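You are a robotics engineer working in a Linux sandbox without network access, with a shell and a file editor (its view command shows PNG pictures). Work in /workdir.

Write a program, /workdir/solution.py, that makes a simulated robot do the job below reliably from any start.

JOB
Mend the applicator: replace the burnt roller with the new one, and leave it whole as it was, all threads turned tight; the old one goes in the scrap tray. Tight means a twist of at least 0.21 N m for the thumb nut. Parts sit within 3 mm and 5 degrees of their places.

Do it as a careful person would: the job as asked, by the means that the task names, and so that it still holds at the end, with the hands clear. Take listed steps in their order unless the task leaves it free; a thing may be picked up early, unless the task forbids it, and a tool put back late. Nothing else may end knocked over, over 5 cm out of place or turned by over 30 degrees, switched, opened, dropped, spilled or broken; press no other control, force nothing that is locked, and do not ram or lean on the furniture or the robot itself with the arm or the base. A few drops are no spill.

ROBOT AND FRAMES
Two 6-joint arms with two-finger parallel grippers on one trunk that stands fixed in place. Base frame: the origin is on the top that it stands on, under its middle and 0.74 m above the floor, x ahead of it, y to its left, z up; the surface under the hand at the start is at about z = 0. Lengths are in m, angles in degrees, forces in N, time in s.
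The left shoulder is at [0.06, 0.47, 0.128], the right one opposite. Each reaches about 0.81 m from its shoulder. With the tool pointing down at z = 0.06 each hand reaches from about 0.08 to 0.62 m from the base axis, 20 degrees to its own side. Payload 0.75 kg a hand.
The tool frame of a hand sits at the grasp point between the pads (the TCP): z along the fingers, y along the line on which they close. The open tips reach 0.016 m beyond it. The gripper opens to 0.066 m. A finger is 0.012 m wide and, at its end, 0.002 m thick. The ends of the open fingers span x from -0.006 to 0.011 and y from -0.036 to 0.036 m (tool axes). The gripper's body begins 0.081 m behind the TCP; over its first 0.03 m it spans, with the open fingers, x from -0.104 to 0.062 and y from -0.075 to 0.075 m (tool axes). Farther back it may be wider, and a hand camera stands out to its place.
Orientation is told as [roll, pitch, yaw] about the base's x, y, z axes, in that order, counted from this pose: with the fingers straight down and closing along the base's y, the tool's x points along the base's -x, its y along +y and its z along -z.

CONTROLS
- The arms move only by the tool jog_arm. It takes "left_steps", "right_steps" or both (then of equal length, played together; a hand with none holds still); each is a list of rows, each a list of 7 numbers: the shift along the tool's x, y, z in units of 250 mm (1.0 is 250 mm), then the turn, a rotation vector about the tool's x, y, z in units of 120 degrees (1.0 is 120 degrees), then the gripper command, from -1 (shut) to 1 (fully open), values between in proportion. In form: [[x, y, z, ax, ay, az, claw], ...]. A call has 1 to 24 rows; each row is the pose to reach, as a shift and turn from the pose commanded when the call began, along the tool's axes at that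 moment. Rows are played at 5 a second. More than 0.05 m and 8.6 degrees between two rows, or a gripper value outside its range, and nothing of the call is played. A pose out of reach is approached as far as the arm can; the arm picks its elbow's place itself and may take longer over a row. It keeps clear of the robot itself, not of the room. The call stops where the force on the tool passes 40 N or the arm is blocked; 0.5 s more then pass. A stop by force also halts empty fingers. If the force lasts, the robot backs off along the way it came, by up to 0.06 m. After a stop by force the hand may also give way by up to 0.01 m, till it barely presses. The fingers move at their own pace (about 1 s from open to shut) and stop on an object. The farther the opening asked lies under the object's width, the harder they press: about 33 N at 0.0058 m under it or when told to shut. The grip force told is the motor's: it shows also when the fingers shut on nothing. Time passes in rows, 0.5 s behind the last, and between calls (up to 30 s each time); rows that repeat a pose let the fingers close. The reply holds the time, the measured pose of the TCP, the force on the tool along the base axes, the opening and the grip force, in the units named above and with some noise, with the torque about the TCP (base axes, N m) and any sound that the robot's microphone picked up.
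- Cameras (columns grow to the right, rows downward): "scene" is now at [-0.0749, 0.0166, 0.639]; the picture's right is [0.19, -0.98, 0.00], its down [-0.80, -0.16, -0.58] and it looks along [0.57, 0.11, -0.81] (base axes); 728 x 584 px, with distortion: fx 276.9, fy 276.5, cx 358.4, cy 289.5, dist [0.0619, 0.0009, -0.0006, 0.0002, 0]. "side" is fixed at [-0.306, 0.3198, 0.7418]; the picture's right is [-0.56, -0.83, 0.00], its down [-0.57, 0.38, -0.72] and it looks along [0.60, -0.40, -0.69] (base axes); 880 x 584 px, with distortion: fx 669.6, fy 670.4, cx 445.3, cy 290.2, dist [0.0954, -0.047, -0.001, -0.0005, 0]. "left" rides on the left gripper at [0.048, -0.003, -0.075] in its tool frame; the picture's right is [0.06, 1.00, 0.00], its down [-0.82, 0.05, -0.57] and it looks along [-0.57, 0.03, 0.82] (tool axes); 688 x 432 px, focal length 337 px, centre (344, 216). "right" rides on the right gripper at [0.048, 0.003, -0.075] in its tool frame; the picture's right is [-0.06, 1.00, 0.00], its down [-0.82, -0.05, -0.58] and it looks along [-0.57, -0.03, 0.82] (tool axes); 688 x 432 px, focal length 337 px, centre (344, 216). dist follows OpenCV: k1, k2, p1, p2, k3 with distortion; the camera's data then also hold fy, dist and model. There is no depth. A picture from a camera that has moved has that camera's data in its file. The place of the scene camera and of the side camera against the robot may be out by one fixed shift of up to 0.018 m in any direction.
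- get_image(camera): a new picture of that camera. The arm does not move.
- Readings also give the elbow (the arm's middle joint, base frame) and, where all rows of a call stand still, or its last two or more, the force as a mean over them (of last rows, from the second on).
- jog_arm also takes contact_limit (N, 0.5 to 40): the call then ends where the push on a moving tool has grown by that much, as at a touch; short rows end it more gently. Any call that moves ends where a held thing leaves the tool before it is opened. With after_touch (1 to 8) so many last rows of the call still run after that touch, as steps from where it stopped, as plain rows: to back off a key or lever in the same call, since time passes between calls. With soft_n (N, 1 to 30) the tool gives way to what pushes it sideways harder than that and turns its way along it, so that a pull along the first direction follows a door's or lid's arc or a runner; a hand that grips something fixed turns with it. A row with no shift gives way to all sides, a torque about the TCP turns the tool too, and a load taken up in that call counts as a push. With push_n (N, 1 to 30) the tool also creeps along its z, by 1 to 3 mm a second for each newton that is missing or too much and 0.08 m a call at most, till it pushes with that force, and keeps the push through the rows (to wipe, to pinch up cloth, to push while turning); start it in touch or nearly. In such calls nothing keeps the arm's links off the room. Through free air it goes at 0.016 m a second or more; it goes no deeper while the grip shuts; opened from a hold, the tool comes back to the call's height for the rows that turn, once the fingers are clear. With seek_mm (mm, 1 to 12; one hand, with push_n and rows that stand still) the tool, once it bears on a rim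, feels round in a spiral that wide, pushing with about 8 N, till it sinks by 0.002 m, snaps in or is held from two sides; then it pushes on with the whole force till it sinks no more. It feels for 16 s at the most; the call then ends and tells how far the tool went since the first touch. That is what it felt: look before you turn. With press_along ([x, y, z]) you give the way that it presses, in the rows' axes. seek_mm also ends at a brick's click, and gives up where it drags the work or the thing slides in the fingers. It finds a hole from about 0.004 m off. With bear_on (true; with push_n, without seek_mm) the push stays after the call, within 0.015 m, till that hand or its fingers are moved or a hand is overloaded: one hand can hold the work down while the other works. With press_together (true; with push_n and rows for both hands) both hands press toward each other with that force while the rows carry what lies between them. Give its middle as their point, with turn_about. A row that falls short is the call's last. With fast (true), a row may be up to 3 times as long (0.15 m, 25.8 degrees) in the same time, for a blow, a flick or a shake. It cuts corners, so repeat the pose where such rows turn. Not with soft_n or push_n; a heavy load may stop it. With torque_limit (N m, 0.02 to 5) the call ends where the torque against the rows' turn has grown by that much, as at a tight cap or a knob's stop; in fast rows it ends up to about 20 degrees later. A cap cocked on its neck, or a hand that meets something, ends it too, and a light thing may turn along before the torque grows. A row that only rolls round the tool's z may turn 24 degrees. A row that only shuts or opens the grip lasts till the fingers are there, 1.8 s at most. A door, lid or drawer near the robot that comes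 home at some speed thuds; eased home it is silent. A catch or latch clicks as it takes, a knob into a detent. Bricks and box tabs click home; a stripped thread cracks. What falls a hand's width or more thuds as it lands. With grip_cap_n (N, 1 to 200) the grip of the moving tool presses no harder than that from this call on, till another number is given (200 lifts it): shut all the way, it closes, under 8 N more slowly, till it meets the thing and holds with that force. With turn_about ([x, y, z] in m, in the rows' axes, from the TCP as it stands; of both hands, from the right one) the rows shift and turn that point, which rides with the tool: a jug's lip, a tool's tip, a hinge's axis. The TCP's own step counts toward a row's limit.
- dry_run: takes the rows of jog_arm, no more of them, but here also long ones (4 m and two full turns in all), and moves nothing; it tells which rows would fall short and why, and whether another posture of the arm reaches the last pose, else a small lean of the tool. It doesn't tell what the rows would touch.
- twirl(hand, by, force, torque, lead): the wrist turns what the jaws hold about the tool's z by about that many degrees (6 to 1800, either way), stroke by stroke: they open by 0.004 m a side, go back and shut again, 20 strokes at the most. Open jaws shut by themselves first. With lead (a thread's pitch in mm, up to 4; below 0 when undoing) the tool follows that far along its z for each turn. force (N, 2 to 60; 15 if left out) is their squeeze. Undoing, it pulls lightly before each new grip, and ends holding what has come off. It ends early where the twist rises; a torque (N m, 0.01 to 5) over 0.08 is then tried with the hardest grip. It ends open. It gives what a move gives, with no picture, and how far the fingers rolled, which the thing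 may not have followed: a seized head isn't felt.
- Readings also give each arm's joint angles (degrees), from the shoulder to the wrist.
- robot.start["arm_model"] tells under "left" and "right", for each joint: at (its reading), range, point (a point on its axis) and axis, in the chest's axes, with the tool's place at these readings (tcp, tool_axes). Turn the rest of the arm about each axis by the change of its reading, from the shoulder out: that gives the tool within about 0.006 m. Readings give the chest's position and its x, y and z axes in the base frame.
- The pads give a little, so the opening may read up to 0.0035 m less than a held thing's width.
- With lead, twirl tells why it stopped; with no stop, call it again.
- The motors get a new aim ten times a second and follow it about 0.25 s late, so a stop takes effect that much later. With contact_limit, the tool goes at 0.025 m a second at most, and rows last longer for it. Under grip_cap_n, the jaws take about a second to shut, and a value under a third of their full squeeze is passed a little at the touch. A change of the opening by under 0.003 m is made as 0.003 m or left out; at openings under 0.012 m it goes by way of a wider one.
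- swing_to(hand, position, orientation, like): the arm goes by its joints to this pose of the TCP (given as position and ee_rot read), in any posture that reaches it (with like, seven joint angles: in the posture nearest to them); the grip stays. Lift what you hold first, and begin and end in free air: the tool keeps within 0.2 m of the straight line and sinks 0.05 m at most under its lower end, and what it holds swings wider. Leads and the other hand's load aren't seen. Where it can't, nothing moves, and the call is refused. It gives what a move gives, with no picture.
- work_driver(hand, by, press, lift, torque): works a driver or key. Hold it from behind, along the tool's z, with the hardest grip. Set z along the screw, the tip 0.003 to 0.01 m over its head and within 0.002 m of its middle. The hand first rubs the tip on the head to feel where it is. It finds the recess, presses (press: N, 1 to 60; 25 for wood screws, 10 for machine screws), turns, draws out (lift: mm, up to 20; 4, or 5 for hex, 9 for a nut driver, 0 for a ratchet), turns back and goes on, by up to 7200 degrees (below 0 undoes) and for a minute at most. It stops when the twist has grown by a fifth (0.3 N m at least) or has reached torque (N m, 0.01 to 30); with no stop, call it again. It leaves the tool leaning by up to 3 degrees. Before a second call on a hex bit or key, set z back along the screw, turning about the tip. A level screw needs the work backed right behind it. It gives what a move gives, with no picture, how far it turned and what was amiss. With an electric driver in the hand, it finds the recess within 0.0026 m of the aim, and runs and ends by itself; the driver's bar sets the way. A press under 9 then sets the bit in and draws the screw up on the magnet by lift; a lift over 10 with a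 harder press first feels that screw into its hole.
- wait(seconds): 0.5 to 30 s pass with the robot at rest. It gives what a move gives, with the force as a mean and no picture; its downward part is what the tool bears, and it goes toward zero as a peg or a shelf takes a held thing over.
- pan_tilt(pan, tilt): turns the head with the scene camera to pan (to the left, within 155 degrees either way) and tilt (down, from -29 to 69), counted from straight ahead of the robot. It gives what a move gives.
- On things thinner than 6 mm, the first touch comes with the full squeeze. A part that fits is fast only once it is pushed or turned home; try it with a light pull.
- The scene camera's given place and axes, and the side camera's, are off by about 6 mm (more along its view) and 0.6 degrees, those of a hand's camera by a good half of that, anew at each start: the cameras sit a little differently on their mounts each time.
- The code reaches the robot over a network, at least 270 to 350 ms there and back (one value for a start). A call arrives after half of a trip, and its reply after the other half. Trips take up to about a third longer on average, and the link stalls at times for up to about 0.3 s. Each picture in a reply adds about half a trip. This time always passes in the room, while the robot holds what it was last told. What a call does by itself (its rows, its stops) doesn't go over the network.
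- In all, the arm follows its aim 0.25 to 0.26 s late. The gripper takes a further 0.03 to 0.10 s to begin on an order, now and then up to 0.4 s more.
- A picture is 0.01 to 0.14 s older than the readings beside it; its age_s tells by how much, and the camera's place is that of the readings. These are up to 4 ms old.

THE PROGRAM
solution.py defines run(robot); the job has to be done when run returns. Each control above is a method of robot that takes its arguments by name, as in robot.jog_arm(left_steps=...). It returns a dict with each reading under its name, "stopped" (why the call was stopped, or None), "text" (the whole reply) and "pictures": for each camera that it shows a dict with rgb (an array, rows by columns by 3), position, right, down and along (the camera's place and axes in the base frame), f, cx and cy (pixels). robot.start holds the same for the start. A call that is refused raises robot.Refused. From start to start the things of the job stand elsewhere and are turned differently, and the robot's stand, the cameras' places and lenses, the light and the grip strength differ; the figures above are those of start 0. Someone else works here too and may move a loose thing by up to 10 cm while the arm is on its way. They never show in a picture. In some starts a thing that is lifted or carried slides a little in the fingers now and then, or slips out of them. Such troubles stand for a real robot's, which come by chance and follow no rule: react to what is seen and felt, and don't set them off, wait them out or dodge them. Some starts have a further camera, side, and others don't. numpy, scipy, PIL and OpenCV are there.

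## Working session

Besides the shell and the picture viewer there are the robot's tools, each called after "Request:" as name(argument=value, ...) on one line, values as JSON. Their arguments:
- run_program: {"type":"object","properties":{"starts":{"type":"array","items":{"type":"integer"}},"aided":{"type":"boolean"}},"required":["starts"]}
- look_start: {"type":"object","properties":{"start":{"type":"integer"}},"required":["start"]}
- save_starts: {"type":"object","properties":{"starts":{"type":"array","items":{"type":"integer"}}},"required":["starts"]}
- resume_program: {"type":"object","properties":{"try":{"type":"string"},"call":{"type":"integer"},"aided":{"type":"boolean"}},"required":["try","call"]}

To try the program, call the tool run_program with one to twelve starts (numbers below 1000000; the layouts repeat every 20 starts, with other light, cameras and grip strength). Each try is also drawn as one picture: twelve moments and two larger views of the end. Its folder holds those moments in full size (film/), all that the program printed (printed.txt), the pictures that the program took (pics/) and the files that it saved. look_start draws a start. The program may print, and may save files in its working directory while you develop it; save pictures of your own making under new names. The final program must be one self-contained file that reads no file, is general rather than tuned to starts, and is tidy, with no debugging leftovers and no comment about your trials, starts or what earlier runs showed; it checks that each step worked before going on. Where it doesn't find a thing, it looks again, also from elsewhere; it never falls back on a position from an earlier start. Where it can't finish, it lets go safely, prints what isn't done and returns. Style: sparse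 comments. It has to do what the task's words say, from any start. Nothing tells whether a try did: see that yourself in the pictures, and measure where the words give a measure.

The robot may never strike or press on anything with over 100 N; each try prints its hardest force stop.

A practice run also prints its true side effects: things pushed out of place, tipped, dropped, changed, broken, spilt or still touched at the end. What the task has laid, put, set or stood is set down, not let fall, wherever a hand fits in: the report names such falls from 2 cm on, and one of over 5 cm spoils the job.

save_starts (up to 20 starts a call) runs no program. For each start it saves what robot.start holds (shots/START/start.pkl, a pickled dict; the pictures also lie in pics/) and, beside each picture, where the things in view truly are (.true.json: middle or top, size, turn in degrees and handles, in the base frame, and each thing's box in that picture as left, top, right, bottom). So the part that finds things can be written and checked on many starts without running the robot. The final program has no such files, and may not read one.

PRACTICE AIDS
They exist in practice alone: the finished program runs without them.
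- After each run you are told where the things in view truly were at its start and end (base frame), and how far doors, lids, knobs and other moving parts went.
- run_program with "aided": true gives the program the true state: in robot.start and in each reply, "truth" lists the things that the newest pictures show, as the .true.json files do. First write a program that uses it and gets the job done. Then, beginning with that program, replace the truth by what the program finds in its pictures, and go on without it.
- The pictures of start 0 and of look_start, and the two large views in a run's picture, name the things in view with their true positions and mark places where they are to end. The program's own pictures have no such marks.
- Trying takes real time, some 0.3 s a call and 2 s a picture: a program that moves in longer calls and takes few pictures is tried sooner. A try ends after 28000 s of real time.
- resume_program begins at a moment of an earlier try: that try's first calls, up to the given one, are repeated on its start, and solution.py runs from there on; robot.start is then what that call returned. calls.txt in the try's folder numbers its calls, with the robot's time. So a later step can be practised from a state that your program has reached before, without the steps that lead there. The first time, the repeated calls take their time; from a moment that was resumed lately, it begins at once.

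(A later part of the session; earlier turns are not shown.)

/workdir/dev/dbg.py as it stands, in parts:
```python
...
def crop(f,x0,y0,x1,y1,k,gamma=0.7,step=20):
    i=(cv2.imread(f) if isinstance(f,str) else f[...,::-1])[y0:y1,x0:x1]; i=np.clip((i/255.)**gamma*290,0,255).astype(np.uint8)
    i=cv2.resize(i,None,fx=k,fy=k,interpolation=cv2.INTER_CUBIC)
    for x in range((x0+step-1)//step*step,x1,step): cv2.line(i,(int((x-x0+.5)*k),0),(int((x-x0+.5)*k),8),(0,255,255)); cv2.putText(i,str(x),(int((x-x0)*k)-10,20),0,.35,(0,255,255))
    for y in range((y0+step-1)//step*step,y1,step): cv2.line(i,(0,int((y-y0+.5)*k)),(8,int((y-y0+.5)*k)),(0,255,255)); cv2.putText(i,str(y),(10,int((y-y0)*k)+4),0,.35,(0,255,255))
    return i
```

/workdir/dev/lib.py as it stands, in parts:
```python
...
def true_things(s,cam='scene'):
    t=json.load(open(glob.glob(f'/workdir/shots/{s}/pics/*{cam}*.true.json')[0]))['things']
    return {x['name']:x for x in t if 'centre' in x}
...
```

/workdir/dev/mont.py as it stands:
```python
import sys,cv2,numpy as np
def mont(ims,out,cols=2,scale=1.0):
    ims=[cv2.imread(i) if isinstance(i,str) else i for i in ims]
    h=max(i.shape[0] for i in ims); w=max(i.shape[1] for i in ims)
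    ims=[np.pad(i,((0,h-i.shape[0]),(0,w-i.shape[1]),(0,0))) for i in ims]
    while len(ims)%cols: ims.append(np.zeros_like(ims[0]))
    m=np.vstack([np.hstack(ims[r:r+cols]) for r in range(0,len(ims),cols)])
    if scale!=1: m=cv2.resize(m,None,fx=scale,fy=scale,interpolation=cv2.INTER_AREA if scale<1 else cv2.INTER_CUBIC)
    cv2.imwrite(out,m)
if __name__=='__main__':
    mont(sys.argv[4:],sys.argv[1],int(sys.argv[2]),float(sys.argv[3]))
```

```bash
cd /workdir && cat src/d_vision.py
```

```text
# ---------------------------------------------------------------- outline fitting

class View:
    """One picture. Poses given to it lead from a thing's frame to the camera's."""

    def __init__(self, picture):
        self.rgb = np.asarray(picture['rgb'], np.float32)
        self.smooth = cv2.GaussianBlur(self.rgb, (0, 0), 0.8)
        self.size = np.array(self.rgb.shape[1::-1])
        self.f = np.array([picture['f'], picture.get('fy', picture['f'])])
        self.centre = np.array([picture['cx'], picture['cy']]) - 0.5
        self.dist = np.array(picture.get('dist', np.zeros(5)), float)
        self.told = pose(squared_up([picture[k] for k in ('right', 'down', 'along')]), picture['position'])
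        self.camera = self.told
        self.blind = np.zeros(self.rgb.shape[:2], bool)
        self.ridges = None

    def project(self, points):
        q = points[..., :2] / np.maximum(points[..., 2:], 1e-3)
        if self.dist.any():
            k1, k2, p1, p2, k3 = self.dist
            q = np.clip(q, -2, 2)
            x, y = q[..., 0], q[..., 1]
            r = x * x + y * y
            s = 1 + r * (k1 + r * (k2 + r * k3))
            q = np.stack([x * s + 2 * p1 * x * y + p2 * (r + 2 * x * x),
                          y * s + p1 * (r + 2 * y * y) + 2 * p2 * x * y], -1)
        return q * self.f + self.centre

    def pixels(self, world_points):
        return self.project(apply(inv(self.camera), world_points))

    def on_level(self, pixels, z):
        """World points at height z that these pixels show."""
        q = (np.reshape(pixels, (-1, 1, 2)) - self.centre) / self.f
        q = cv2.undistortPoints(q, np.eye(3), self.dist).reshape(-1, 2)
        d = np.column_stack([q, np.ones(len(q))]) @ self.camera[:3, :3].T
        return self.camera[:3, 3] + d * (z - self.camera[2, 3]) / np.minimum(d[:, 2:], -1e-3)

    def sample(self, uv, image=None):
        uv = uv.astype(np.float32)
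        return cv2.remap(self.smooth if image is None else image, uv[..., 0], uv[..., 1], cv2.INTER_LINEAR,
                         borderMode=cv2.BORDER_REPLICATE)

    def sees(self, uv):
        ij = np.clip(uv.round().astype(int), 0, self.size - 1)
        return (uv > 3).all(-1) & (uv < self.size - 4).all(-1) & ~self.blind[ij[..., 1], ij[..., 0]]

    def outline(self, shapes, T, others=(), spacing=5.):
        """Visible edge points of the shapes, with their pixels and normals."""
        eye = inv(T)[:3, 3]
        step = spacing * np.clip(norm(eye) * 0.85, 0.07, 0.8) / self.f[0]
        points, along = (np.concatenate(x) for x in zip(*[e for s in shapes for e in s.edges(eye, step)]))
        seen = apply(T, points)
        keep = (seen[:, 2] > 0.02) & self.sees(self.project(seen))
        for group, place in [(shapes, T), *others]:
            local, eye = apply(inv(place), seen), inv(place)[:3, 3]
            for shape in group:
                keep &= ~shape.hides(local, eye)
        points, uv = points[keep], self.project(seen[keep])
        tangent = unit(self.project(apply(T, points + 1e-4 * along[keep])) - uv)
        return points, uv, tangent[:, ::-1] * [1, -1]

    def crossings(self, uv, normal, reach):
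        """Offsets and strengths of the picture's edges along each normal."""
        s = np.arange(-reach - 1.5, reach + 1.6, 0.5)
        line = uv[:, None] + s[:, None] * normal[:, None]
        beside = (normal[:, ::-1] * [1, -1])[:, None]
        colour = sum(self.sample(line + k * beside) for k in (-1.2, 0, 1.2)) / 3
        g = norm(colour[:, 2:] - colour[:, :-2], axis=2) / np.sqrt(colour[:, 1:-1].mean(2) + 15)
        a, b, c = g[:, :-2], g[:, 1:-1], g[:, 2:]
        peak = (b > a) & (b >= c)
        g = b * peak
        strength = g ** 2 / (g ** 2 + 1) * np.sqrt(g / (g.max(1, keepdims=True) + 1e-6))
        return s[2:-2] + 0.25 * peak * (a - c) / np.minimum(a - 2 * b + c, -1e-6), strength

    def best_shifts(self, uv, normal, reach, count=3):
        """Shifts in the picture that lay an outline best on edges of the same direction."""
        if self.ridges is None:
            soft = cv2.GaussianBlur(self.rgb, (0, 0), 1.6)
            scale = 8 * np.sqrt(soft.mean(2, keepdims=True) + 15)
            gx, gy = cv2.Sobel(soft, -1, 1, 0) / scale, cv2.Sobel(soft, -1, 0, 1) / scale
            xx, xy, yy = (gx * gx).sum(2), (gx * gy).sum(2), (gy * gy).sum(2)
            angles = np.arange(12, dtype=np.float32) * np.pi / 12
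            g = [np.sqrt(np.abs(xx * c * c + 2 * xy * c * s + yy * s * s)) for c, s in zip(np.cos(angles), np.sin(angles))]
            g = [np.maximum(g[k] - g[k - 6], 0) * ~self.blind for k in range(12)]
            self.ridges = [np.pad(x / (x + 0.5), 80) for x in g]
        reach = int(min(reach, 80))
        side, corners = 2 * reach + 1, uv.round().astype(int) + 80 - reach
        kinds = np.round(np.arctan2(normal[:, 1], normal[:, 0]) * 12 / np.pi).astype(int) % 12
        score = sum(self.ridges[k][v:v + side, u:u + side] for (u, v), k in zip(corners, kinds)) / len(uv)
        tops = np.argwhere(score >= cv2.dilate(score, np.ones((9, 9), np.uint8)))
        tops = tops[np.argsort(-score[tuple(tops.T)])[:count]]
        return [(score[v, u], np.array([u, v]) - reach) for v, u in tops]


class Fit:
    """Pose of shapes in a view, drawn toward a guess.

    slack is how far the guess may be off: shifts (mm) and turns about the pivot, in the shapes' own axes.
    quality is the share of the outline that lies on edges.
    """

    def __init__(self, view, shapes, guess, slack, pivot=(0, 0, 0), others=()):
        self.view, self.shapes, self.guess, self.others = view, shapes, guess, others
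        self.slack, self.pivot = np.array(slack, float), np.array(pivot, float)
        self.T, self.quality, self.count = guess, 0., 0

    def at(self, x):
        return self.guess @ nudge(x, self.pivot)

    def flow(self, x, points):
        uv = self.view.project(apply(self.at(x), points))
        return np.stack([self.view.project(apply(self.at(x + 0.01 * e), points)) - uv for e in np.eye(6)], -1) / 0.01

    def refine(self, x=np.zeros(6), widths=(5, 3, 2, 1.5, 1, 1, 0.8)):
        for width in widths:
            points, uv, normal = self.view.outline(self.shapes, self.at(x), self.others)
            if len(points) < 8:
                return self
            offset, strength = self.view.crossings(uv, normal, np.ceil(2.5 * width + 1))
            J = np.einsum('nij,ni->nj', self.flow(x, points), normal)
            dx = np.zeros(6)
            for _ in range(3):
                w = strength * np.exp(-0.5 * ((offset - (J @ dx)[:, None]) / width) ** 2)
                total = w.sum(1)
                trust = total / (total + 0.3) / (2 * width) ** 2
                aim = (w * offset).sum(1) / (total + 1e-9)
                dx = np.linalg.solve(J.T @ (J * trust[:, None]) + np.diag(self.slack ** -2),
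                                     J.T @ (trust * aim) - x / self.slack ** 2)
            x = x + dx
        hits = (strength * (np.abs(offset - (J @ dx)[:, None]) < 1.2)).max(1)
        if hits.mean() > self.quality:
            self.T, self.quality, self.count, self.x = self.at(x), hits.mean(), len(points), x
            self.points, self.hits = points, hits
        return self

    def search(self, reach, starts=(np.zeros(6),), tries=3):
        seeds = []
        for start in starts:
            points, uv, normal = self.view.outline(self.shapes, self.at(start), self.others, spacing=7.)
            if len(points) < 8:
                continue
            middle = points.mean(0)
            for score, shift in self.view.best_shifts(uv, normal, reach):
                goal, x = self.view.project(apply(self.at(start), middle)) + shift, start
                for _ in range(2):
                    J, give = self.flow(x, middle), self.slack ** 2 * [1, 1, 1, 1, 1, 0]
                    miss = goal - self.view.project(apply(self.at(x), middle))
                    x = x + give * (J.T @ np.linalg.solve((J * give) @ J.T + 0.01 * np.eye(2), miss))
                seeds.append((score, x))
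        for _, x in sorted(seeds, key=lambda seed: -seed[0])[:tries]:
            self.refine(x, widths=(3, 2, 2, 1.5, 1, 1, 0.8))
        return self


def sightings(view, shapes, lie, spots, yaws, spread, count=6):
    """Likely places of a thing that lies level (lie is its pose over a spot), within spread of the spots."""
    back, found = inv(view.camera), []
    for x, y in spots:
        foot = np.array([x, y, lie[2, 3]])
        seen = apply(back, foot)
        if seen[2] < 0.05 or not view.sees(view.project(seen)):
            continue
        for yaw in yaws:
            points, uv, normal = view.outline(shapes, back @ standing(x, y, 0, yaw) @ lie, spacing=4.)
            if len(points) < 10:
                continue
            middle = apply(standing(x, y, 0, yaw) @ lie, points.mean(0))
            for score, shift in view.best_shifts(uv, normal, spread * view.f[0] / seen[2] + 2, 2):
                step = view.on_level(view.pixels(middle) + shift, middle[2])[0] - middle
                if norm(step) < 2 * spread:
                    found.append((score * len(points) / (len(points) + 8), standing(x + step[0], y + step[1], 0, yaw) @ lie))
    best = []
    for score, T in sorted(found, key=lambda item: -item[0]):
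        if len(best) < count and all(norm(gap(T, other) * [1, 1, 1, 0, 0, 0.6]) > 15 for _, other in best):
            best.append((score, T))
    return best


def variants(axis, values):
    return [np.eye(6)[axis] * value for value in values]


def placed(shapes, T):
    return [Placed(shape, T) for shape in shapes]


class Placed:
    """A shape set somewhere in another frame."""

    def __init__(self, shape, T):
        self.shape, self.T, self.back = shape, T, inv(T)

    def edges(self, eye, step):
        return [(apply(self.T, p), d @ self.T[:3, :3].T) for p, d in self.shape.edges(apply(self.back, eye), step)]

    def hides(self, points, eye):
        return self.shape.hides(apply(self.back, points), apply(self.back, eye))


def finger_outline(side, width):
    return (FINGER + [0, width / 2 / MM, 0]) * [1, side, 1]


def finger_mask(view, mount, width):
    mask = np.zeros(view.blind.shape, np.uint8)
    for side in (-1, 1):
        top, a, b, c, low = view.project(apply(inv(mount), finger_outline(side, width) * MM))
        knee = a + (top - a) * 72 / (top - a)[1]
        corners = [a, b, c, c + 3 * (low - c), (side * 2000, 2000), (side * 2000, knee[1]), knee]
        cv2.fillPoly(mask, [np.round(corners).astype(np.int32)], 1)
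    return cv2.dilate(mask, np.ones((7, 7), np.uint8)) > 0


def fit_mount(view, mount, width):
    """Where a hand camera truly sits, from the outline of the fingers."""
    shapes = []
    for side in (-1, 1):
        top, a, b, c, low = finger_outline(side, width)
        shapes += [Lines(top, a), Lines(b, c), Lines(b, c), Lines(c, low)]
    depths = [np.r_[mount[:3, 2] * d, 0, 0, 0] for d in np.arange(-12, 12.1, 1.5)]
    fit = Fit(view, shapes, inv(mount), (3, 3, 5, 0.3, 0.3, 0.3), mount[:3, 3]).search(30, depths)
    return inv(fit.T), fit.quality
```

```bash
cd /workdir && cat src/e_arm.py dev/harness.py dev/exp1.py dev/build.sh dev/lib.py
```

```text
# ---------------------------------------------------------------- arms

JOINTS = [0, 1, 3, 4, 5, 6]
OPEN = 0.066


def tool_axes(rpy):
    return Rotation.from_euler('xyz', rpy, degrees=True).as_matrix() @ FINGERS_DOWN


class Chain:
    def __init__(self, model, chest):
        self.at, self.range = np.array(model['at'])[JOINTS], np.array(model['range'])[JOINTS]
        self.axes = unit(np.array(model['axis'])[JOINTS] @ chest[:3, :3].T)
        self.points = apply(chest, np.array(model['point'])[JOINTS])
        self.home = chest @ pose(squared_up(model['tool_axes']), model['tcp'])

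    def links(self, q):
        T, axes, points = np.eye(4), [], []
        for axis, point, R in zip(self.axes, self.points, turn(self.axes * (q - self.at)[:, None])):
            axes.append(T[:3, :3] @ axis)
            points.append(apply(T, point))
            T = T @ pose(R, point - R @ point)
        return T @ self.home, np.array(axes), np.array(points)

    def tool(self, q):
        return self.links(q)[0]

    def solve(self, goal, q):
        """Joint angles for a pose, near q, or None."""
        for _ in range(40):
            T, axes, points = self.links(q)
            miss = gap(T, goal)
            if np.abs(miss).max() < 0.01:
                return q
            J = np.hstack([np.radians(np.cross(axes, T[:3, 3] - points)) / MM, axes]).T
            step = np.linalg.solve(J.T @ J + 1e-4 * np.eye(6), J.T @ miss)
            q = q + step * min(1, 25 / np.abs(step).max())
        return None


class Arm:
    """One arm. Poses are true ones, as far as the calibration knows.

    A joint sticks while its command lies within a band round its angle, so each command leads by that band's edge.
    """

    def __init__(self, robot, name):
        self.robot, self.name, self.side = robot, name, 1 if name == 'left' else -1
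        start = robot.start
        self.chain = Chain(start['arm_model'][name], pose(squared_up(start['chest axes']), start['chest position']))
        self.shoulder = self.chain.points[1]
        self.errors = np.zeros(12)  # of the joints' readings, and of the camera's mount
        self.claw, self.command = 1., None
        self.drift, self.way = np.zeros(6), np.zeros(6)
        self.read(start)
        view = View(start['pictures'][name])
        self.mount, quality = fit_mount(view, inv(self.chain.tool(self.q)) @ view.told, self.width)

    def read(self, reply):
        told = pose(tool_axes(reply[self.name + '_ee_rot']), reply[self.name + '_position'])
        angles = np.array(reply[self.name + '_joint angles'])[JOINTS]
        exact = self.chain.solve(told, angles)
        self.q = angles if exact is None else exact
        self.width, self.squeeze = reply[self.name + '_grip_width'], reply[self.name + '_grasp_force']
        self.reply = reply
        return reply

    @property
    def tool(self):
        return self.chain.tool(self.q + self.errors[:6])

    def camera(self, q, errors):
        return self.chain.tool(q + errors[:6]) @ nudge(errors[6:], UP * 0.01) @ self.mount

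    def look(self):
        view = View(self.robot.get_image(camera=self.name)['pictures'][self.name])
        view.q, view.camera = self.q, self.camera(self.q, self.errors)
        view.blind = finger_mask(view, self.mount, self.width)
        return view

    def angles(self, goal, near=None):
        """Readings at which the tool is at this pose, or None."""
        if near is None:
            out = goal[:3, 3] - self.shoulder
            bearing = np.degrees(np.arctan2(out[1], out[0]))
            near = np.array([-self.side * bearing, 20, 60, 0, 100, 0])
            near[5] = -self.side * wrap(bearing - yaw_of(goal @ pose(FINGERS_DOWN)))
        q = self.chain.solve(goal, near + self.errors[:6])
        if q is None:
            return None
        q = q - self.errors[:6]
        margin = np.array([5, 3, 12, 5, 3, 5])
        return q if (q > self.chain.range[:, 0] + margin).all() and (q < self.chain.range[:, 1] - margin).all() else None

    def band(self, q):
        reach = norm((self.chain.tool(q)[:3, 3] - self.shoulder)[:2])
        return (np.array([0, 0.12 - 3.07 * reach, -0.43, 0, 0.03, 0]) + self.drift,
                np.array([0.1, 0.2 + 1.9 * reach, 0.48, 0.04, 0.22, 0.1]))

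    def anchor(self):
        """Make the command known again. Only in free air."""
        self.drift, self.way = np.zeros(6), np.zeros(6)
        self.aim = self.q + self.band(self.q)[0]
        self.command = self.chain.tool(self.aim)
        rpy = Rotation.from_matrix(self.command[:3, :3] @ FINGERS_DOWN).as_euler('xyz', degrees=True)
        self.read(self.robot.swing_to(hand=self.name, position=self.command[:3, 3].tolist(), orientation=rpy.tolist()))

    def play(self, commands, **options):
        rows = []
        for T in commands:
            step = inv(self.command) @ T
            rows.append([*(step[:3, 3] / 0.25).tolist(), *(turn_of(step) / 120).tolist(), self.claw])
        reply = self.read(self.robot.jog_arm(**{self.name + '_steps': rows}, **options))
        self.command = commands[-1]
        return reply

    def move(self, *goals, pace=25., free=True, **options):
        """Go in straight lines through the goals, pace mm to a row. Tells why it stopped, if it did."""
        path, here, q = [], self.tool, self.q
        for goal in goals:
            d = gap(here, goal)
            count = int(np.ceil(max(norm(d[:3]) / pace, norm(d[3:]) / 5.5, 0.5)))
            for k in range(1, count + 1):
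                q = self.angles(between(here, goal, k / count), q)
                if q is None:
                    raise Trouble(f'the {self.name} hand does not reach {goal[:3, 3].round(3)}')
                path.append(q)
            here = goal
        before, last, commands, way = self.q, self.q, [], self.way
        for q in path:
            middle, half = self.band(q)
            moving = np.abs(q - last) > 0.02
            way = np.where(moving, np.sign(q - last), way)
            aim = q + middle + half * way
            commands.append(self.chain.tool(aim))
            last = np.where(moving, q, last)
        commands.append(commands[-1])
        self.aim, self.way = aim, way
        for k in range(0, len(commands), 24):
            stopped = self.play(commands[k:k + 24], **options)['stopped']
            if stopped:
                return stopped
        if free:
            self.drift = self.drift + 0.35 * np.clip(path[-1] - self.q, -2, 2)
        return None

    def settle(self, goal, within=1., tries=4):
        for _ in range(tries):
            miss = gap(self.tool, goal)
            if norm(miss[:3]) < within and norm(miss[3:]) < within:
                break
            self.move(goal)

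    def roll(self, angle, pace=20., **options):
        """Turn about the tool's z alone."""
        count = int(np.ceil(abs(angle) / pace))
        rows = [[0., 0., 0., 0., 0., float(angle * k / count / 120), self.claw] for k in range(1, count + 1)]
        self.command = self.command @ pose(turn(UP * angle))
        return self.read(self.robot.jog_arm(**{self.name + '_steps': rows}, **options))['stopped']

    def grip(self, width, **options):
        self.claw = float(np.clip(2 * width / OPEN - 1, -1, 1))
        self.play([self.command] * 2, **options)


class Calibration:
    """Errors of both arms and the applicator's place, fitted to all views of the applicator."""

    PIVOT = np.array([0, -0.02, 0.08])
    ARM_SLACK = np.array([2.5] * 6 + [0.7] * 3 + [0.35] * 3)

    def __init__(self, arms, rough):
        self.arms, self.rough, self.sights = arms, rough, []
        self.x = np.zeros(3 + 12 * len(arms))
        self.slack = np.r_[8, 8, 2, np.tile(self.ARM_SLACK, len(arms))]

    def place(self, x=None):
        x = self.x if x is None else x
        return self.rough @ standing(x[0] * MM, x[1] * MM, 0, x[2])

    def share(self, arm):
        return 3 + 12 * self.arms.index(arm) + np.arange(12)

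    def miss(self, x, arm, q, T):
        seen = inv(self.place(x)) @ arm.camera(q, x[self.share(arm)]) @ T
        return np.r_[(apply(seen, self.PIVOT) - self.PIVOT) / MM / 0.7, turn_of(seen) / 0.3]

    def add(self, arm, q, T):
        self.sights.append((arm, q, T))
        for _ in range(3):
            H, g = np.diag(self.slack ** -2), -self.x / self.slack ** 2
            for sight in self.sights:
                miss, used = self.miss(self.x, *sight), np.r_[0, 1, 2, self.share(sight[0])]
                J = np.zeros((6, len(self.x)))
                for k in used:
                    J[:, k] = (self.miss(self.x + 0.01 * np.eye(len(self.x))[k], *sight) - miss) / 0.01
                H, g = H + J.T @ J, g - J.T @ miss
            self.x = self.x + np.linalg.solve(H, g)
        for each in self.arms:
            each.errors = self.x[self.share(each)]
        return [self.miss(self.x, *sight) for sight in self.sights]


# ================================================================ development harness
import pickle, time as _time
np.set_printoptions(suppress=True, linewidth=200, precision=3)
LOG = []; MOVES = []; STATE = {'n': 0, 'pic': 0}
class Spy:
    def __init__(s, robot):
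        s.r = robot; s.start = robot.start; s.Refused = robot.Refused; s.truth = robot.start.get('truth')
    def __getattr__(s, name):
        def call(**kw):
            r = getattr(s.r, name)(**kw); STATE['n'] += 1
            if name == 'get_image': STATE['pic'] += 1
            if r.get('truth'): s.truth = r['truth']
            LOG.append((name, kw, {k: (v if k != 'pictures' else {c: {a: b for a, b in p.items() if a != 'rgb'} for c, p in v.items()}) for k, v in r.items()}))
            if name in ('twirl',) or r.get('stopped') or 'seek_mm' in kw or 'sound' in r:
                t = r['text']; print('   #%d %s %s -> %s | %s' % (STATE['n'], name, {k: v for k, v in kw.items() if 'steps' not in k}, r.get('stopped'), ' / '.join(l for l in t.split('\n') if not l.startswith(('left_', 'right_', 'chest', 'head')))))
            return r
        return call
def truth(robot, name):
    for t in robot.truth:
        if t['name'] == name and 'centre' in t: return t
def overlay(view, items, k=2, gamma=0.7):
    i = np.clip((view.rgb[..., ::-1] / 255.) ** gamma * 270, 0, 255).astype(np.uint8)
    i = cv2.resize(i, None, fx=k, fy=k, interpolation=cv2.INTER_CUBIC)
    for uv, col in items:
        for j, (u, v) in enumerate(uv):
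            c = col if isinstance(col, tuple) else (0, int(255 * col[j]), int(255 * (1 - col[j])))
            cv2.circle(i, (int(((u + .5) * k - .5) * 16), int(((v + .5) * k - .5) * 16)), 18, c, -1, cv2.LINE_AA, 4)
    return i
def show(tag, view, *fits):
    cv2.imwrite('v%03d_%s.jpg' % (STATE['n'], tag), overlay(view, [(view.project(apply(f.T, f.points)), f.hits) for f in fits if f.count]))
_move = Arm.move
def _spy_move(self, *goals, **kw):
    q0 = self.q; r = _move(self, *goals, **kw)
    MOVES.append((self.name, q0, self.q, self.aim, self.way, self.drift, kw, r))
    if VERBOSE: print('   #%d %s move to %s miss %s F %s w %.1f' % (STATE['n'], self.name, np.round(goals[-1][:3, 3] / MM), np.round(gap(goals[-1], self.tool), 1), self.reply[self.name + '_force'], self.width / MM))
    return r
Arm.move = _spy_move
VIEWS = []
_look = Arm.look
def _spy_look(self):
    v = _look(self); VIEWS.append(dict(n=STATE['n'], arm=self.name, q=self.q, camera=v.camera, tool=self.tool, mount=self.mount, width=self.width, errors=self.errors.copy())); return v
Arm.look = _spy_look
VERBOSE = True
_run = run
def run(robot):
    t0 = _time.process_time()
    try: _run(Spy(robot))
    finally:
        pickle.dump(dict(log=LOG, moves=MOVES, views=VIEWS), open('log.pkl', 'wb'))
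        print('calls', STATE['n'], 'pictures', STATE['pic'], 'cpu %.0f' % (_time.process_time() - t0))


def down(x, y, z, yaw):
    return pose(turn(UP * yaw) @ FINGERS_DOWN, (x, y, z))

def run(robot):
    L, R = Arm(robot, 'left'), Arm(robot, 'right')
    c = truth(robot, 'burnt roller')['centre']
    cal = Calibration([L, R], standing(c[0], c[1]))
    for a in (L, R): a.anchor()
    L.move(down(0.16, 0.28, 0.28, -45))
    def survey(arm, first=False, shapes=None):
        v = arm.look()
        shapes = MACHINE + placed(ROLLER, standing(0, 0, .034)) + placed(BRIDGE, standing(0, -.035, .087)) + placed(NUT, standing(0, -.046, .099))
        if first: f = Fit(v, shapes, inv(v.camera) @ cal.place(), (8, 8, 8, 3, 3, 3), cal.PIVOT).search(50, variants(5, (-4, 0, 4)))
        else: f = Fit(v, shapes, inv(v.camera) @ cal.place(), (3, 3, 3, 1.5, 1.5, 1.5), cal.PIVOT).search(20)
        show('survey', v, f)
        m = cal.add(arm, v.q, f.T)
        print('survey q %.2f n %d x %s' % (f.quality, f.count, f.x), 'errors', arm.errors, 'place', cal.x[:3]); print(np.round(m, 1))
    for k, (d, yaw) in enumerate((((0, -.03, .21), 90), ((-.03, -.03, .19), 30), ((0, -.046, .16), 90))):
        g = cal.place() @ down(*d, yaw); R.move(g); survey(R, k == 0)
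    g = cal.place() @ down(0, -.046, .145, 60); R.move(g); survey(R)
    g = cal.place() @ down(0, -.046, .117, 60); R.move(g, pace=10); R.look()
    R.grip(0, grip_cap_n=15); print('grip', R.width, R.squeeze, gap(g, R.tool)); R.look()
    def tell(tag):
        robot.get_image(camera='right'); t = truth(robot, 'thumb nut')
        print(tag, np.round(gap(g, R.tool), 1), R.width, R.squeeze, 'q7 %.1f' % R.q[5], 'M', R.reply['right_moment'], 'F', R.reply['right_force'], t['centre'], t['yaw'], t['tilt'])
    R.grip(0.046); R.roll(60)
    for k in range(11):
        R.grip(0, grip_cap_n=20); R.roll(-220); R.grip(0.046); R.roll(220)
        if k % 4 == 3 or k == 10: R.move(cal.place() @ down(0, -.046, .117 + min(.008, .00076 * (k + 1)), 0))
    R.roll(-90); R.grip(0, grip_cap_n=20); tell('grip')
    A = cal.place()
    def orbit(z):
        for d, yaw in (((0, -.03, z), 90), ((-.02, -.03, z - .01), 10), ((0, -.03, z), 180), ((0.0, -0.08, z - .02), 90)):
            R.move(A @ down(*d, yaw)); R.look()
    def carry(spot, z):
        R.move(raised(R.tool, .005), free=False); print(R.reply['right_force']); R.move(raised(R.tool, .025)); R.look(); R.move(raised(R.tool, .05)); R.look()
        R.move(down(*spot, .18, 90), down(*spot, z + .03, 90)); R.look()
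        R.move(down(*spot, z - .002, 90), pace=8, free=False); print('down', R.tool[2, 3], R.reply['right_force']); R.look()
        R.grip(.066); R.look(); R.move(down(*spot, z + .04, 90)); R.look(); R.move(down(*spot, z + .1, 90)); R.look(); R.move(down(*spot, .18, 90)); R.look()
    carry((.15, -.2), .018)
    orbit(.16)
    R.move(A @ down(0, -.035, .14, 90)); R.move(A @ down(0, -.0375, .1045, 90), pace=10); R.grip(0, grip_cap_n=25); R.look(); print('bridge', R.width)
    carry((.22, -.22), .0175)
    orbit(.16)
    R.move(A @ down(0, 0, .13, 0)); R.move(A @ down(.0025, 0, .073, 0), pace=10); R.look(); R.grip(0, grip_cap_n=25); R.look(); print('roller', R.width)
    carry((.15, -.3), .039)
    orbit(.16); orbit(.13)
#!/bin/bash
# usage: build.sh [extra files...]  -> solution.py
cd /workdir; cat src/[a-y]_*.py "$@" > solution.py; python3 -m py_compile solution.py && wc -l solution.py; rm -rf __pycache__
import glob,pickle,sys
for _f in sorted(glob.glob('/workdir/src/[a-y]_*.py')): exec(compile(open(_f).read(),_f,'exec'))
np.set_printoptions(suppress=True,linewidth=200)
from dbg import draw,crop
from mont import mont
def rot(rpy): return Rotation.from_euler('xyz', rpy, degrees=True).as_matrix() @ FINGERS_DOWN
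import json
def load_views(run):
    D=pickle.load(open(f'/workdir/runs/{run}/log.pkl','rb')); out=[]
    files=[f for f in sorted(glob.glob(f'/workdir/runs/{run}/pics/*.png')) if not f.split('/')[-1].startswith('000')]
    pics=[(i+1,r) for i,(name,kw,r) in enumerate(D['log']) if name=='get_image']
    assert len(files)==len(pics),(len(files),len(pics))
    byn={w['n']:w for w in D['views']}
    for f,(n,r) in zip(files,pics):
        c,p=list(r['pictures'].items())[0]; p=dict(p); p['rgb']=cv2.imread(f)[...,::-1]
        v=View(p); v.n,v.file,v.name,v.truth=n,f,c,r.get('truth')
        if n in byn:
            w=byn[n]; v.__dict__.update({k:w[k] for k in w if k!='n'}); v.blind=finger_mask(v,w['mount'],w['width'])
        out.append(v)
    return out
def true_things(s,cam='scene'):
    t=json.load(open(glob.glob(f'/workdir/shots/{s}/pics/*{cam}*.true.json')[0]))['things']
    return {x['name']:x for x in t if 'centre' in x}
WHOLE=MACHINE+placed(ROLLER,standing(0,0,.034))+placed(BRIDGE,standing(0,-.035,.087))+placed(NUT,standing(0,-.046,.099))
```

View /workdir/start0/pics/000_scene.png

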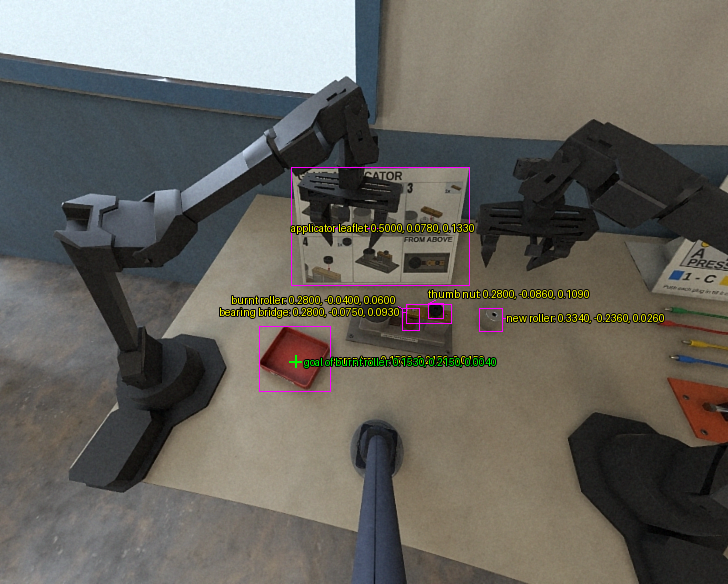

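View /workdir/start0/pics/000_side.png

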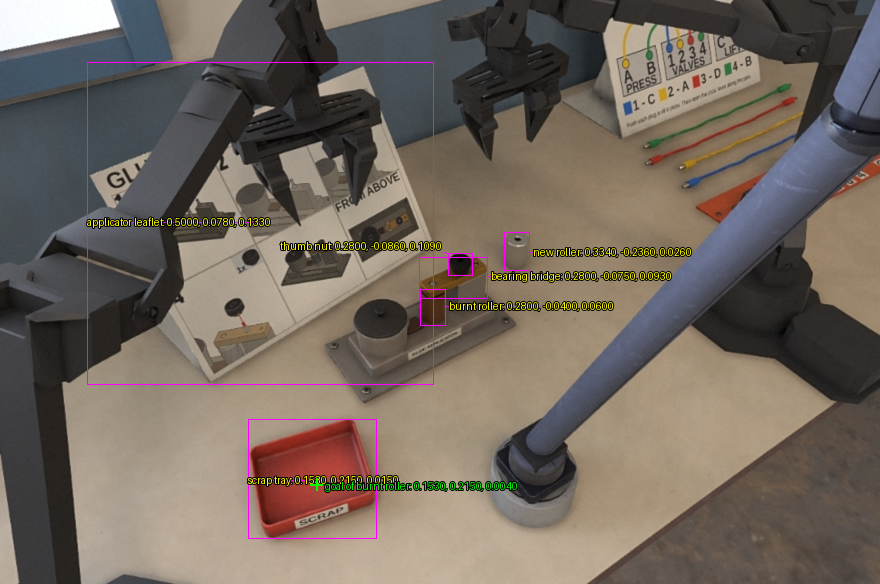

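```bash
cd /workdir && cat dev/t_scene.py dev/dbg.py dev/mont.py; python3 -c "
import json,glob
for s in range(20):
    t=json.load(open(glob.glob(f'/workdir/shots/{s}/pics/*scene*.true.json')[0]))['things']
    d={x['name']:x for x in t if 'centre' in x}
    print(s, *['%s %s %s |'%(k[:6],[round(v,3) for v in d[k]['centre'][:2]],d[k].get('yaw')) for k in ('burnt roller','new roller','scrap tray','applicator leaflet') if k in d])
t=json.load(open(glob.glob('/workdir/shots/0/pics/*scene*.true.json')[0]))
print(json.dumps(t)[:3500])
"
```

```text
from lib import *
import time
grid=lambda d:[(x,y) for x in np.arange(0,.56,d) for y in np.arange(-.45,.46,d)]
for s in range(0,20):
    st=pickle.load(open(f'../shots/{s}/start.pkl','rb')); v=View(st['pictures']['scene']); tr=true_things(s); line='%2d '%s
    for name,shapes,yaws,d in (('burnt roller',WHOLE,range(-30,31,10),.1),('scrap tray',TRAY,range(0,180,12),.1),('new roller',ROLLER,[0],.06)):
        t=time.time(); c=sightings(v,shapes,np.eye(4),grid(d),yaws,d*.6); t=time.time()-t
        out=[]
        for sc,T in c[:4]:
            f=Fit(v,shapes,inv(v.camera)@T,(10,10,3,.5,.5,6)).refine(widths=(3,2,1.5,1,1)); T=v.camera@f.T
            e=norm(T[:2,3]-tr[name]['centre'][:2])*1e3; out.append('%.2f/%.2f@%d'%(sc,f.quality,e))
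        line+=' | %.1fs '%t+' '.join(out)
    print(line)
import cv2,numpy as np
def draw(view,items,k=2,crop=None,gamma=0.7):
    i=np.clip((view.rgb[...,::-1]/255.)**gamma*270,0,255).astype(np.uint8)
    i=cv2.resize(i,None,fx=k,fy=k,interpolation=cv2.INTER_CUBIC)
    for uv,col in items:
        for j,(u,v) in enumerate(uv):
            c=col if isinstance(col,tuple) else (0,int(255*col[j]),int(255*(1-col[j])))
            cv2.circle(i,(int(((u+.5)*k-.5)*16),int(((v+.5)*k-.5)*16)),14,c,-1,cv2.LINE_AA,4)
    if crop: i=i[int(crop[1]*k):int(crop[3]*k),int(crop[0]*k):int(crop[2]*k)]
    return i
def crop(f,x0,y0,x1,y1,k,gamma=0.7,step=20):
    i=(cv2.imread(f) if isinstance(f,str) else f[...,::-1])[y0:y1,x0:x1]; i=np.clip((i/255.)**gamma*290,0,255).astype(np.uint8)
    i=cv2.resize(i,None,fx=k,fy=k,interpolation=cv2.INTER_CUBIC)
    for x in range((x0+step-1)//step*step,x1,step): cv2.line(i,(int((x-x0+.5)*k),0),(int((x-x0+.5)*k),8),(0,255,255)); cv2.putText(i,str(x),(int((x-x0)*k)-10,20),0,.35,(0,255,255))
    for y in range((y0+step-1)//step*step,y1,step): cv2.line(i,(0,int((y-y0+.5)*k)),(8,int((y-y0+.5)*k)),(0,255,255)); cv2.putText(i,str(y),(10,int((y-y0)*k)+4),0,.35,(0,255,255))
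    return i
import sys,cv2,numpy as np
def mont(ims,out,cols=2,scale=1.0):
    ims=[cv2.imread(i) if isinstance(i,str) else i for i in ims]
    h=max(i.shape[0] for i in ims); w=max(i.shape[1] for i in ims)
    ims=[np.pad(i,((0,h-i.shape[0]),(0,w-i.shape[1]),(0,0))) for i in ims]
    while len(ims)%cols: ims.append(np.zeros_like(ims[0]))
    m=np.vstack([np.hstack(ims[r:r+cols]) for r in range(0,len(ims),cols)])
    if scale!=1: m=cv2.resize(m,None,fx=scale,fy=scale,interpolation=cv2.INTER_AREA if scale<1 else cv2.INTER_CUBIC)
    cv2.imwrite(out,m)
if __name__=='__main__':
    mont(sys.argv[4:],sys.argv[1],int(sys.argv[2]),float(sys.argv[3]))
0 burnt  [0.28, -0.04] -90.0 | new ro [0.334, -0.236] 151.0 | scrap  [0.153, 0.215] -104.0 | applic [0.5, 0.078] -79.0 |
1 burnt  [0.28, -0.04] -90.0 | new ro [0.19, -0.222] 37.0 | scrap  [0.198, 0.196] -82.0 | applic [0.455, -0.173] -93.0 |
2 burnt  [0.28, 0.01] -90.0 | new ro [0.325, -0.265] 16.0 | scrap  [0.159, 0.186] -124.0 | applic [0.567, 0.093] -91.0 |
3 burnt  [0.18, -0.04] -90.0 | new ro [0.298, -0.224] -58.0 | scrap  [0.228, 0.222] -122.0 | applic [0.472, -0.036] -92.0 |
4 burnt  [0.28, 0.01] -90.0 | new ro [0.384, -0.148] 155.0 | scrap  [0.167, 0.286] -117.0 | applic [0.593, -0.004] -97.0 |
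5 burnt  [0.33, 0.06] -90.0 | new ro [0.223, -0.028] 75.0 | scrap  [0.327, 0.338] -75.0 | applic [0.623, 0.088] -82.0 |
6 burnt  [0.28, -0.04] -90.0 | new ro [0.264, -0.206] -175.0 | scrap  [0.241, 0.249] -101.0 | applic [0.473, 0.037] -91.0 |
7 burnt  [0.23, 0.01] -90.0 | new ro [0.112, -0.057] 33.0 | scrap  [0.171, 0.282] -105.0 | applic [0.448, -0.089] -80.0 |
8 burnt  [0.28, -0.04] -90.0 | new ro [0.209, -0.2] 129.0 | scrap  [0.255, 0.204] -77.0 | applic [0.539, 0.036] -70.0 |
9 burnt  [0.23, -0.04] -90.0 | new ro [0.339, 0.062] 139.0 | scrap  [0.32, 0.237] -119.0 | applic [0.542, 0.085] -94.0 |
10 burnt  [0.28, 0.01] -90.0 | new ro [0.097, -0.004] 153.0 | scrap  [0.34, 0.311] -77.0 | applic [0.562, 0.008] -86.0 |
11 burnt  [0.23, -0.04] -90.0 | new ro [0.349, -0.231] -160.0 | scrap  [0.206, 0.249] -76.0 | applic [0.469, 0.041] -95.0 |
12 burnt  [0.28, -0.04] -90.0 | new ro [0.124, -0.061] 85.0 | scrap  [0.285, 0.223] -98.0 | applic [0.545, 0.016] -97.0 |
13 burnt  [0.28, -0.04] -90.0 | new ro [0.038, -0.13] 144.0 | scrap  [0.356, 0.253] -67.0 | applic [0.559, -0.139] -83.0 |
14 burnt  [0.28, -0.04] -90.0 | new ro [0.259, -0.234] -48.0 | scrap  [0.287, 0.258] -87.0 | applic [0.484, 0.01] -84.0 |
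15 burnt  [0.33, 0.01] -90.0 | new ro [0.133, -0.158] 156.0 | scrap  [0.387, 0.28] -101.0 | applic [0.601, 0.14] -86.0 |
16 burnt  [0.33, 0.01] -90.0 | new ro [0.411, -0.178] -147.0 | scrap  [0.194, 0.188] -101.0 | applic [0.612, 0.072] -104.0 |
17 burnt  [0.28, 0.01] -90.0 | new ro [0.403, 0.047] 18.0 | scrap  [0.356, 0.294] -88.0 | applic [0.59, -0.011] -88.0 |
18 burnt  [0.28, -0.04] -90.0 | new ro [0.317, -0.299] 35.0 | scrap  [0.309, 0.255] -122.0 | applic [0.56, 0.031] -106.0 |
19 burnt  [0.28, -0.04] -90.0 | new ro [0.313, -0.234] -136.0 | scrap  [0.256, 0.21] -87.0 | applic [0.585, 0.003] -100.0 |
{"time_s": 0.0, "things": [{"name": "new roller", "centre": [0.334, -0.236, 0.026], "size": [0.036, 0.036, 0.052], "yaw": 151.0, "tilt": 0, "foot_top_z": [0.0, 0.052], "box": [479, 308, 502, 331]}, {"name": "bearing bridge", "centre": [0.28, -0.075, 0.093], "size": [0.098, 0.026, 0.012], "yaw": -90.0, "tilt": 0, "foot_top_z": [0.087, 0.099], "box": [406, 304, 451, 323]}, {"name": "thumb nut", "centre": [0.28, -0.086, 0.109], "size": [0.032, 0.032, 0.02], "yaw": -90.0, "tilt": 0, "foot_top_z": [0.099, 0.119], "box": [428, 303, 443, 318]}, {"name": "burnt roller", "centre": [0.28, -0.04, 0.06], "size": [0.036, 0.036, 0.052], "yaw": -90.0, "tilt": 0, "foot_top_z": [0.034, 0.086], "box": [402, 308, 419, 330]}, {"name": "scrap tray", "top": [0.153, 0.215, 0.004], "size": [0.124, 0.104], "yaw": -104.0}, {"name": "applicator leaflet", "centre": [0.5, 0.078, 0.133], "size": [0.42, 0.193, 0.265], "yaw": -79.0, "tilt": 0, "foot_top_z": [0.0, 0.265], "box": [291, 167, 469, 285]}, {"name": "scrap tray", "centre": [0.153, 0.215, 0.015], "size": [0.13, 0.11, 0.03], "yaw": -104.0, "tilt": 0, "foot_top_z": [0.0, 0.03], "box": [259, 326, 330, 391]}]}
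```

```bash
cd /workdir && ls shots/*/pics | head -30; ls runs; ls runs/015_start4/pics | head -60; cd dev; python3 - <<'E'
from lib import *
ims=[]
for s in (1,3,7,13):
    st=pickle.load(open(f'../shots/{s}/start.pkl','rb'))
    print(s,list(st['pictures']))
    t=true_things(s)['applicator leaflet']['box']
    im=np.asarray(st['pictures']['scene']['rgb'])
    ims.append(crop(im,max(t[0]-10,0),max(t[1]-10,0),t[2]+10,t[3]+10,3.5,step=1000))
mont(ims,'m.png',2)
E
```

```text
shots/0/pics:
000_left.json
000_left.png
000_left.true.json
000_right.json
000_right.png
000_right.true.json
000_scene.json
000_scene.png
000_scene.true.json
000_side.json
000_side.png
000_side.true.json

shots/1/pics:
000_left.json
000_left.png
000_left.true.json
000_right.json
000_right.png
000_right.true.json
000_scene.json
000_scene.png
000_scene.true.json
000_side.json
000_side.png
000_side.true.json

shots/10/pics:
000_left.json
002_start0
003_start0
004_start12
004_start2
004_start4
005_start2
006_start12
006_start2
006_start8
007_start0
008_start0
009_start0
009_start2
009_start8
010_start2
011_start2
012_start2
013_start2
014_start2
014_start8
015_start16
015_start2
015_start4
000_left.json
000_left.png
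000_right.json
000_right.png
000_scene.json
000_scene.png
000_side.json
000_side.png
006_right.json
006_right.png
009_right.json
009_right.png
011_right.json
011_right.png
014_right.json
014_right.png
016_right.json
016_right.png
019_right.json
019_right.png
087_right.json
087_right.png
090_right.json
090_right.png
092_right.json
092_right.png
095_right.json
095_right.png
097_right.json
097_right.png
099_right.json
099_right.png
101_right.json
101_right.png
104_right.json
104_right.png
106_right.json
106_right.png
108_right.json
108_right.png
111_right.json
111_right.png
114_right.json
114_right.png
117_right.json
117_right.png
121_right.json
121_right.png
124_right.json
124_right.png
127_right.json
127_right.png
129_right.json
129_right.png
131_right.json
131_right.png
134_right.json
134_right.png
136_right.json
136_right.png
1 ['scene', 'right', 'left', 'side']
3 ['scene', 'right', 'left', 'side']
7 ['scene', 'right', 'left', 'side']
13 ['scene', 'right', 'left', 'side']
```

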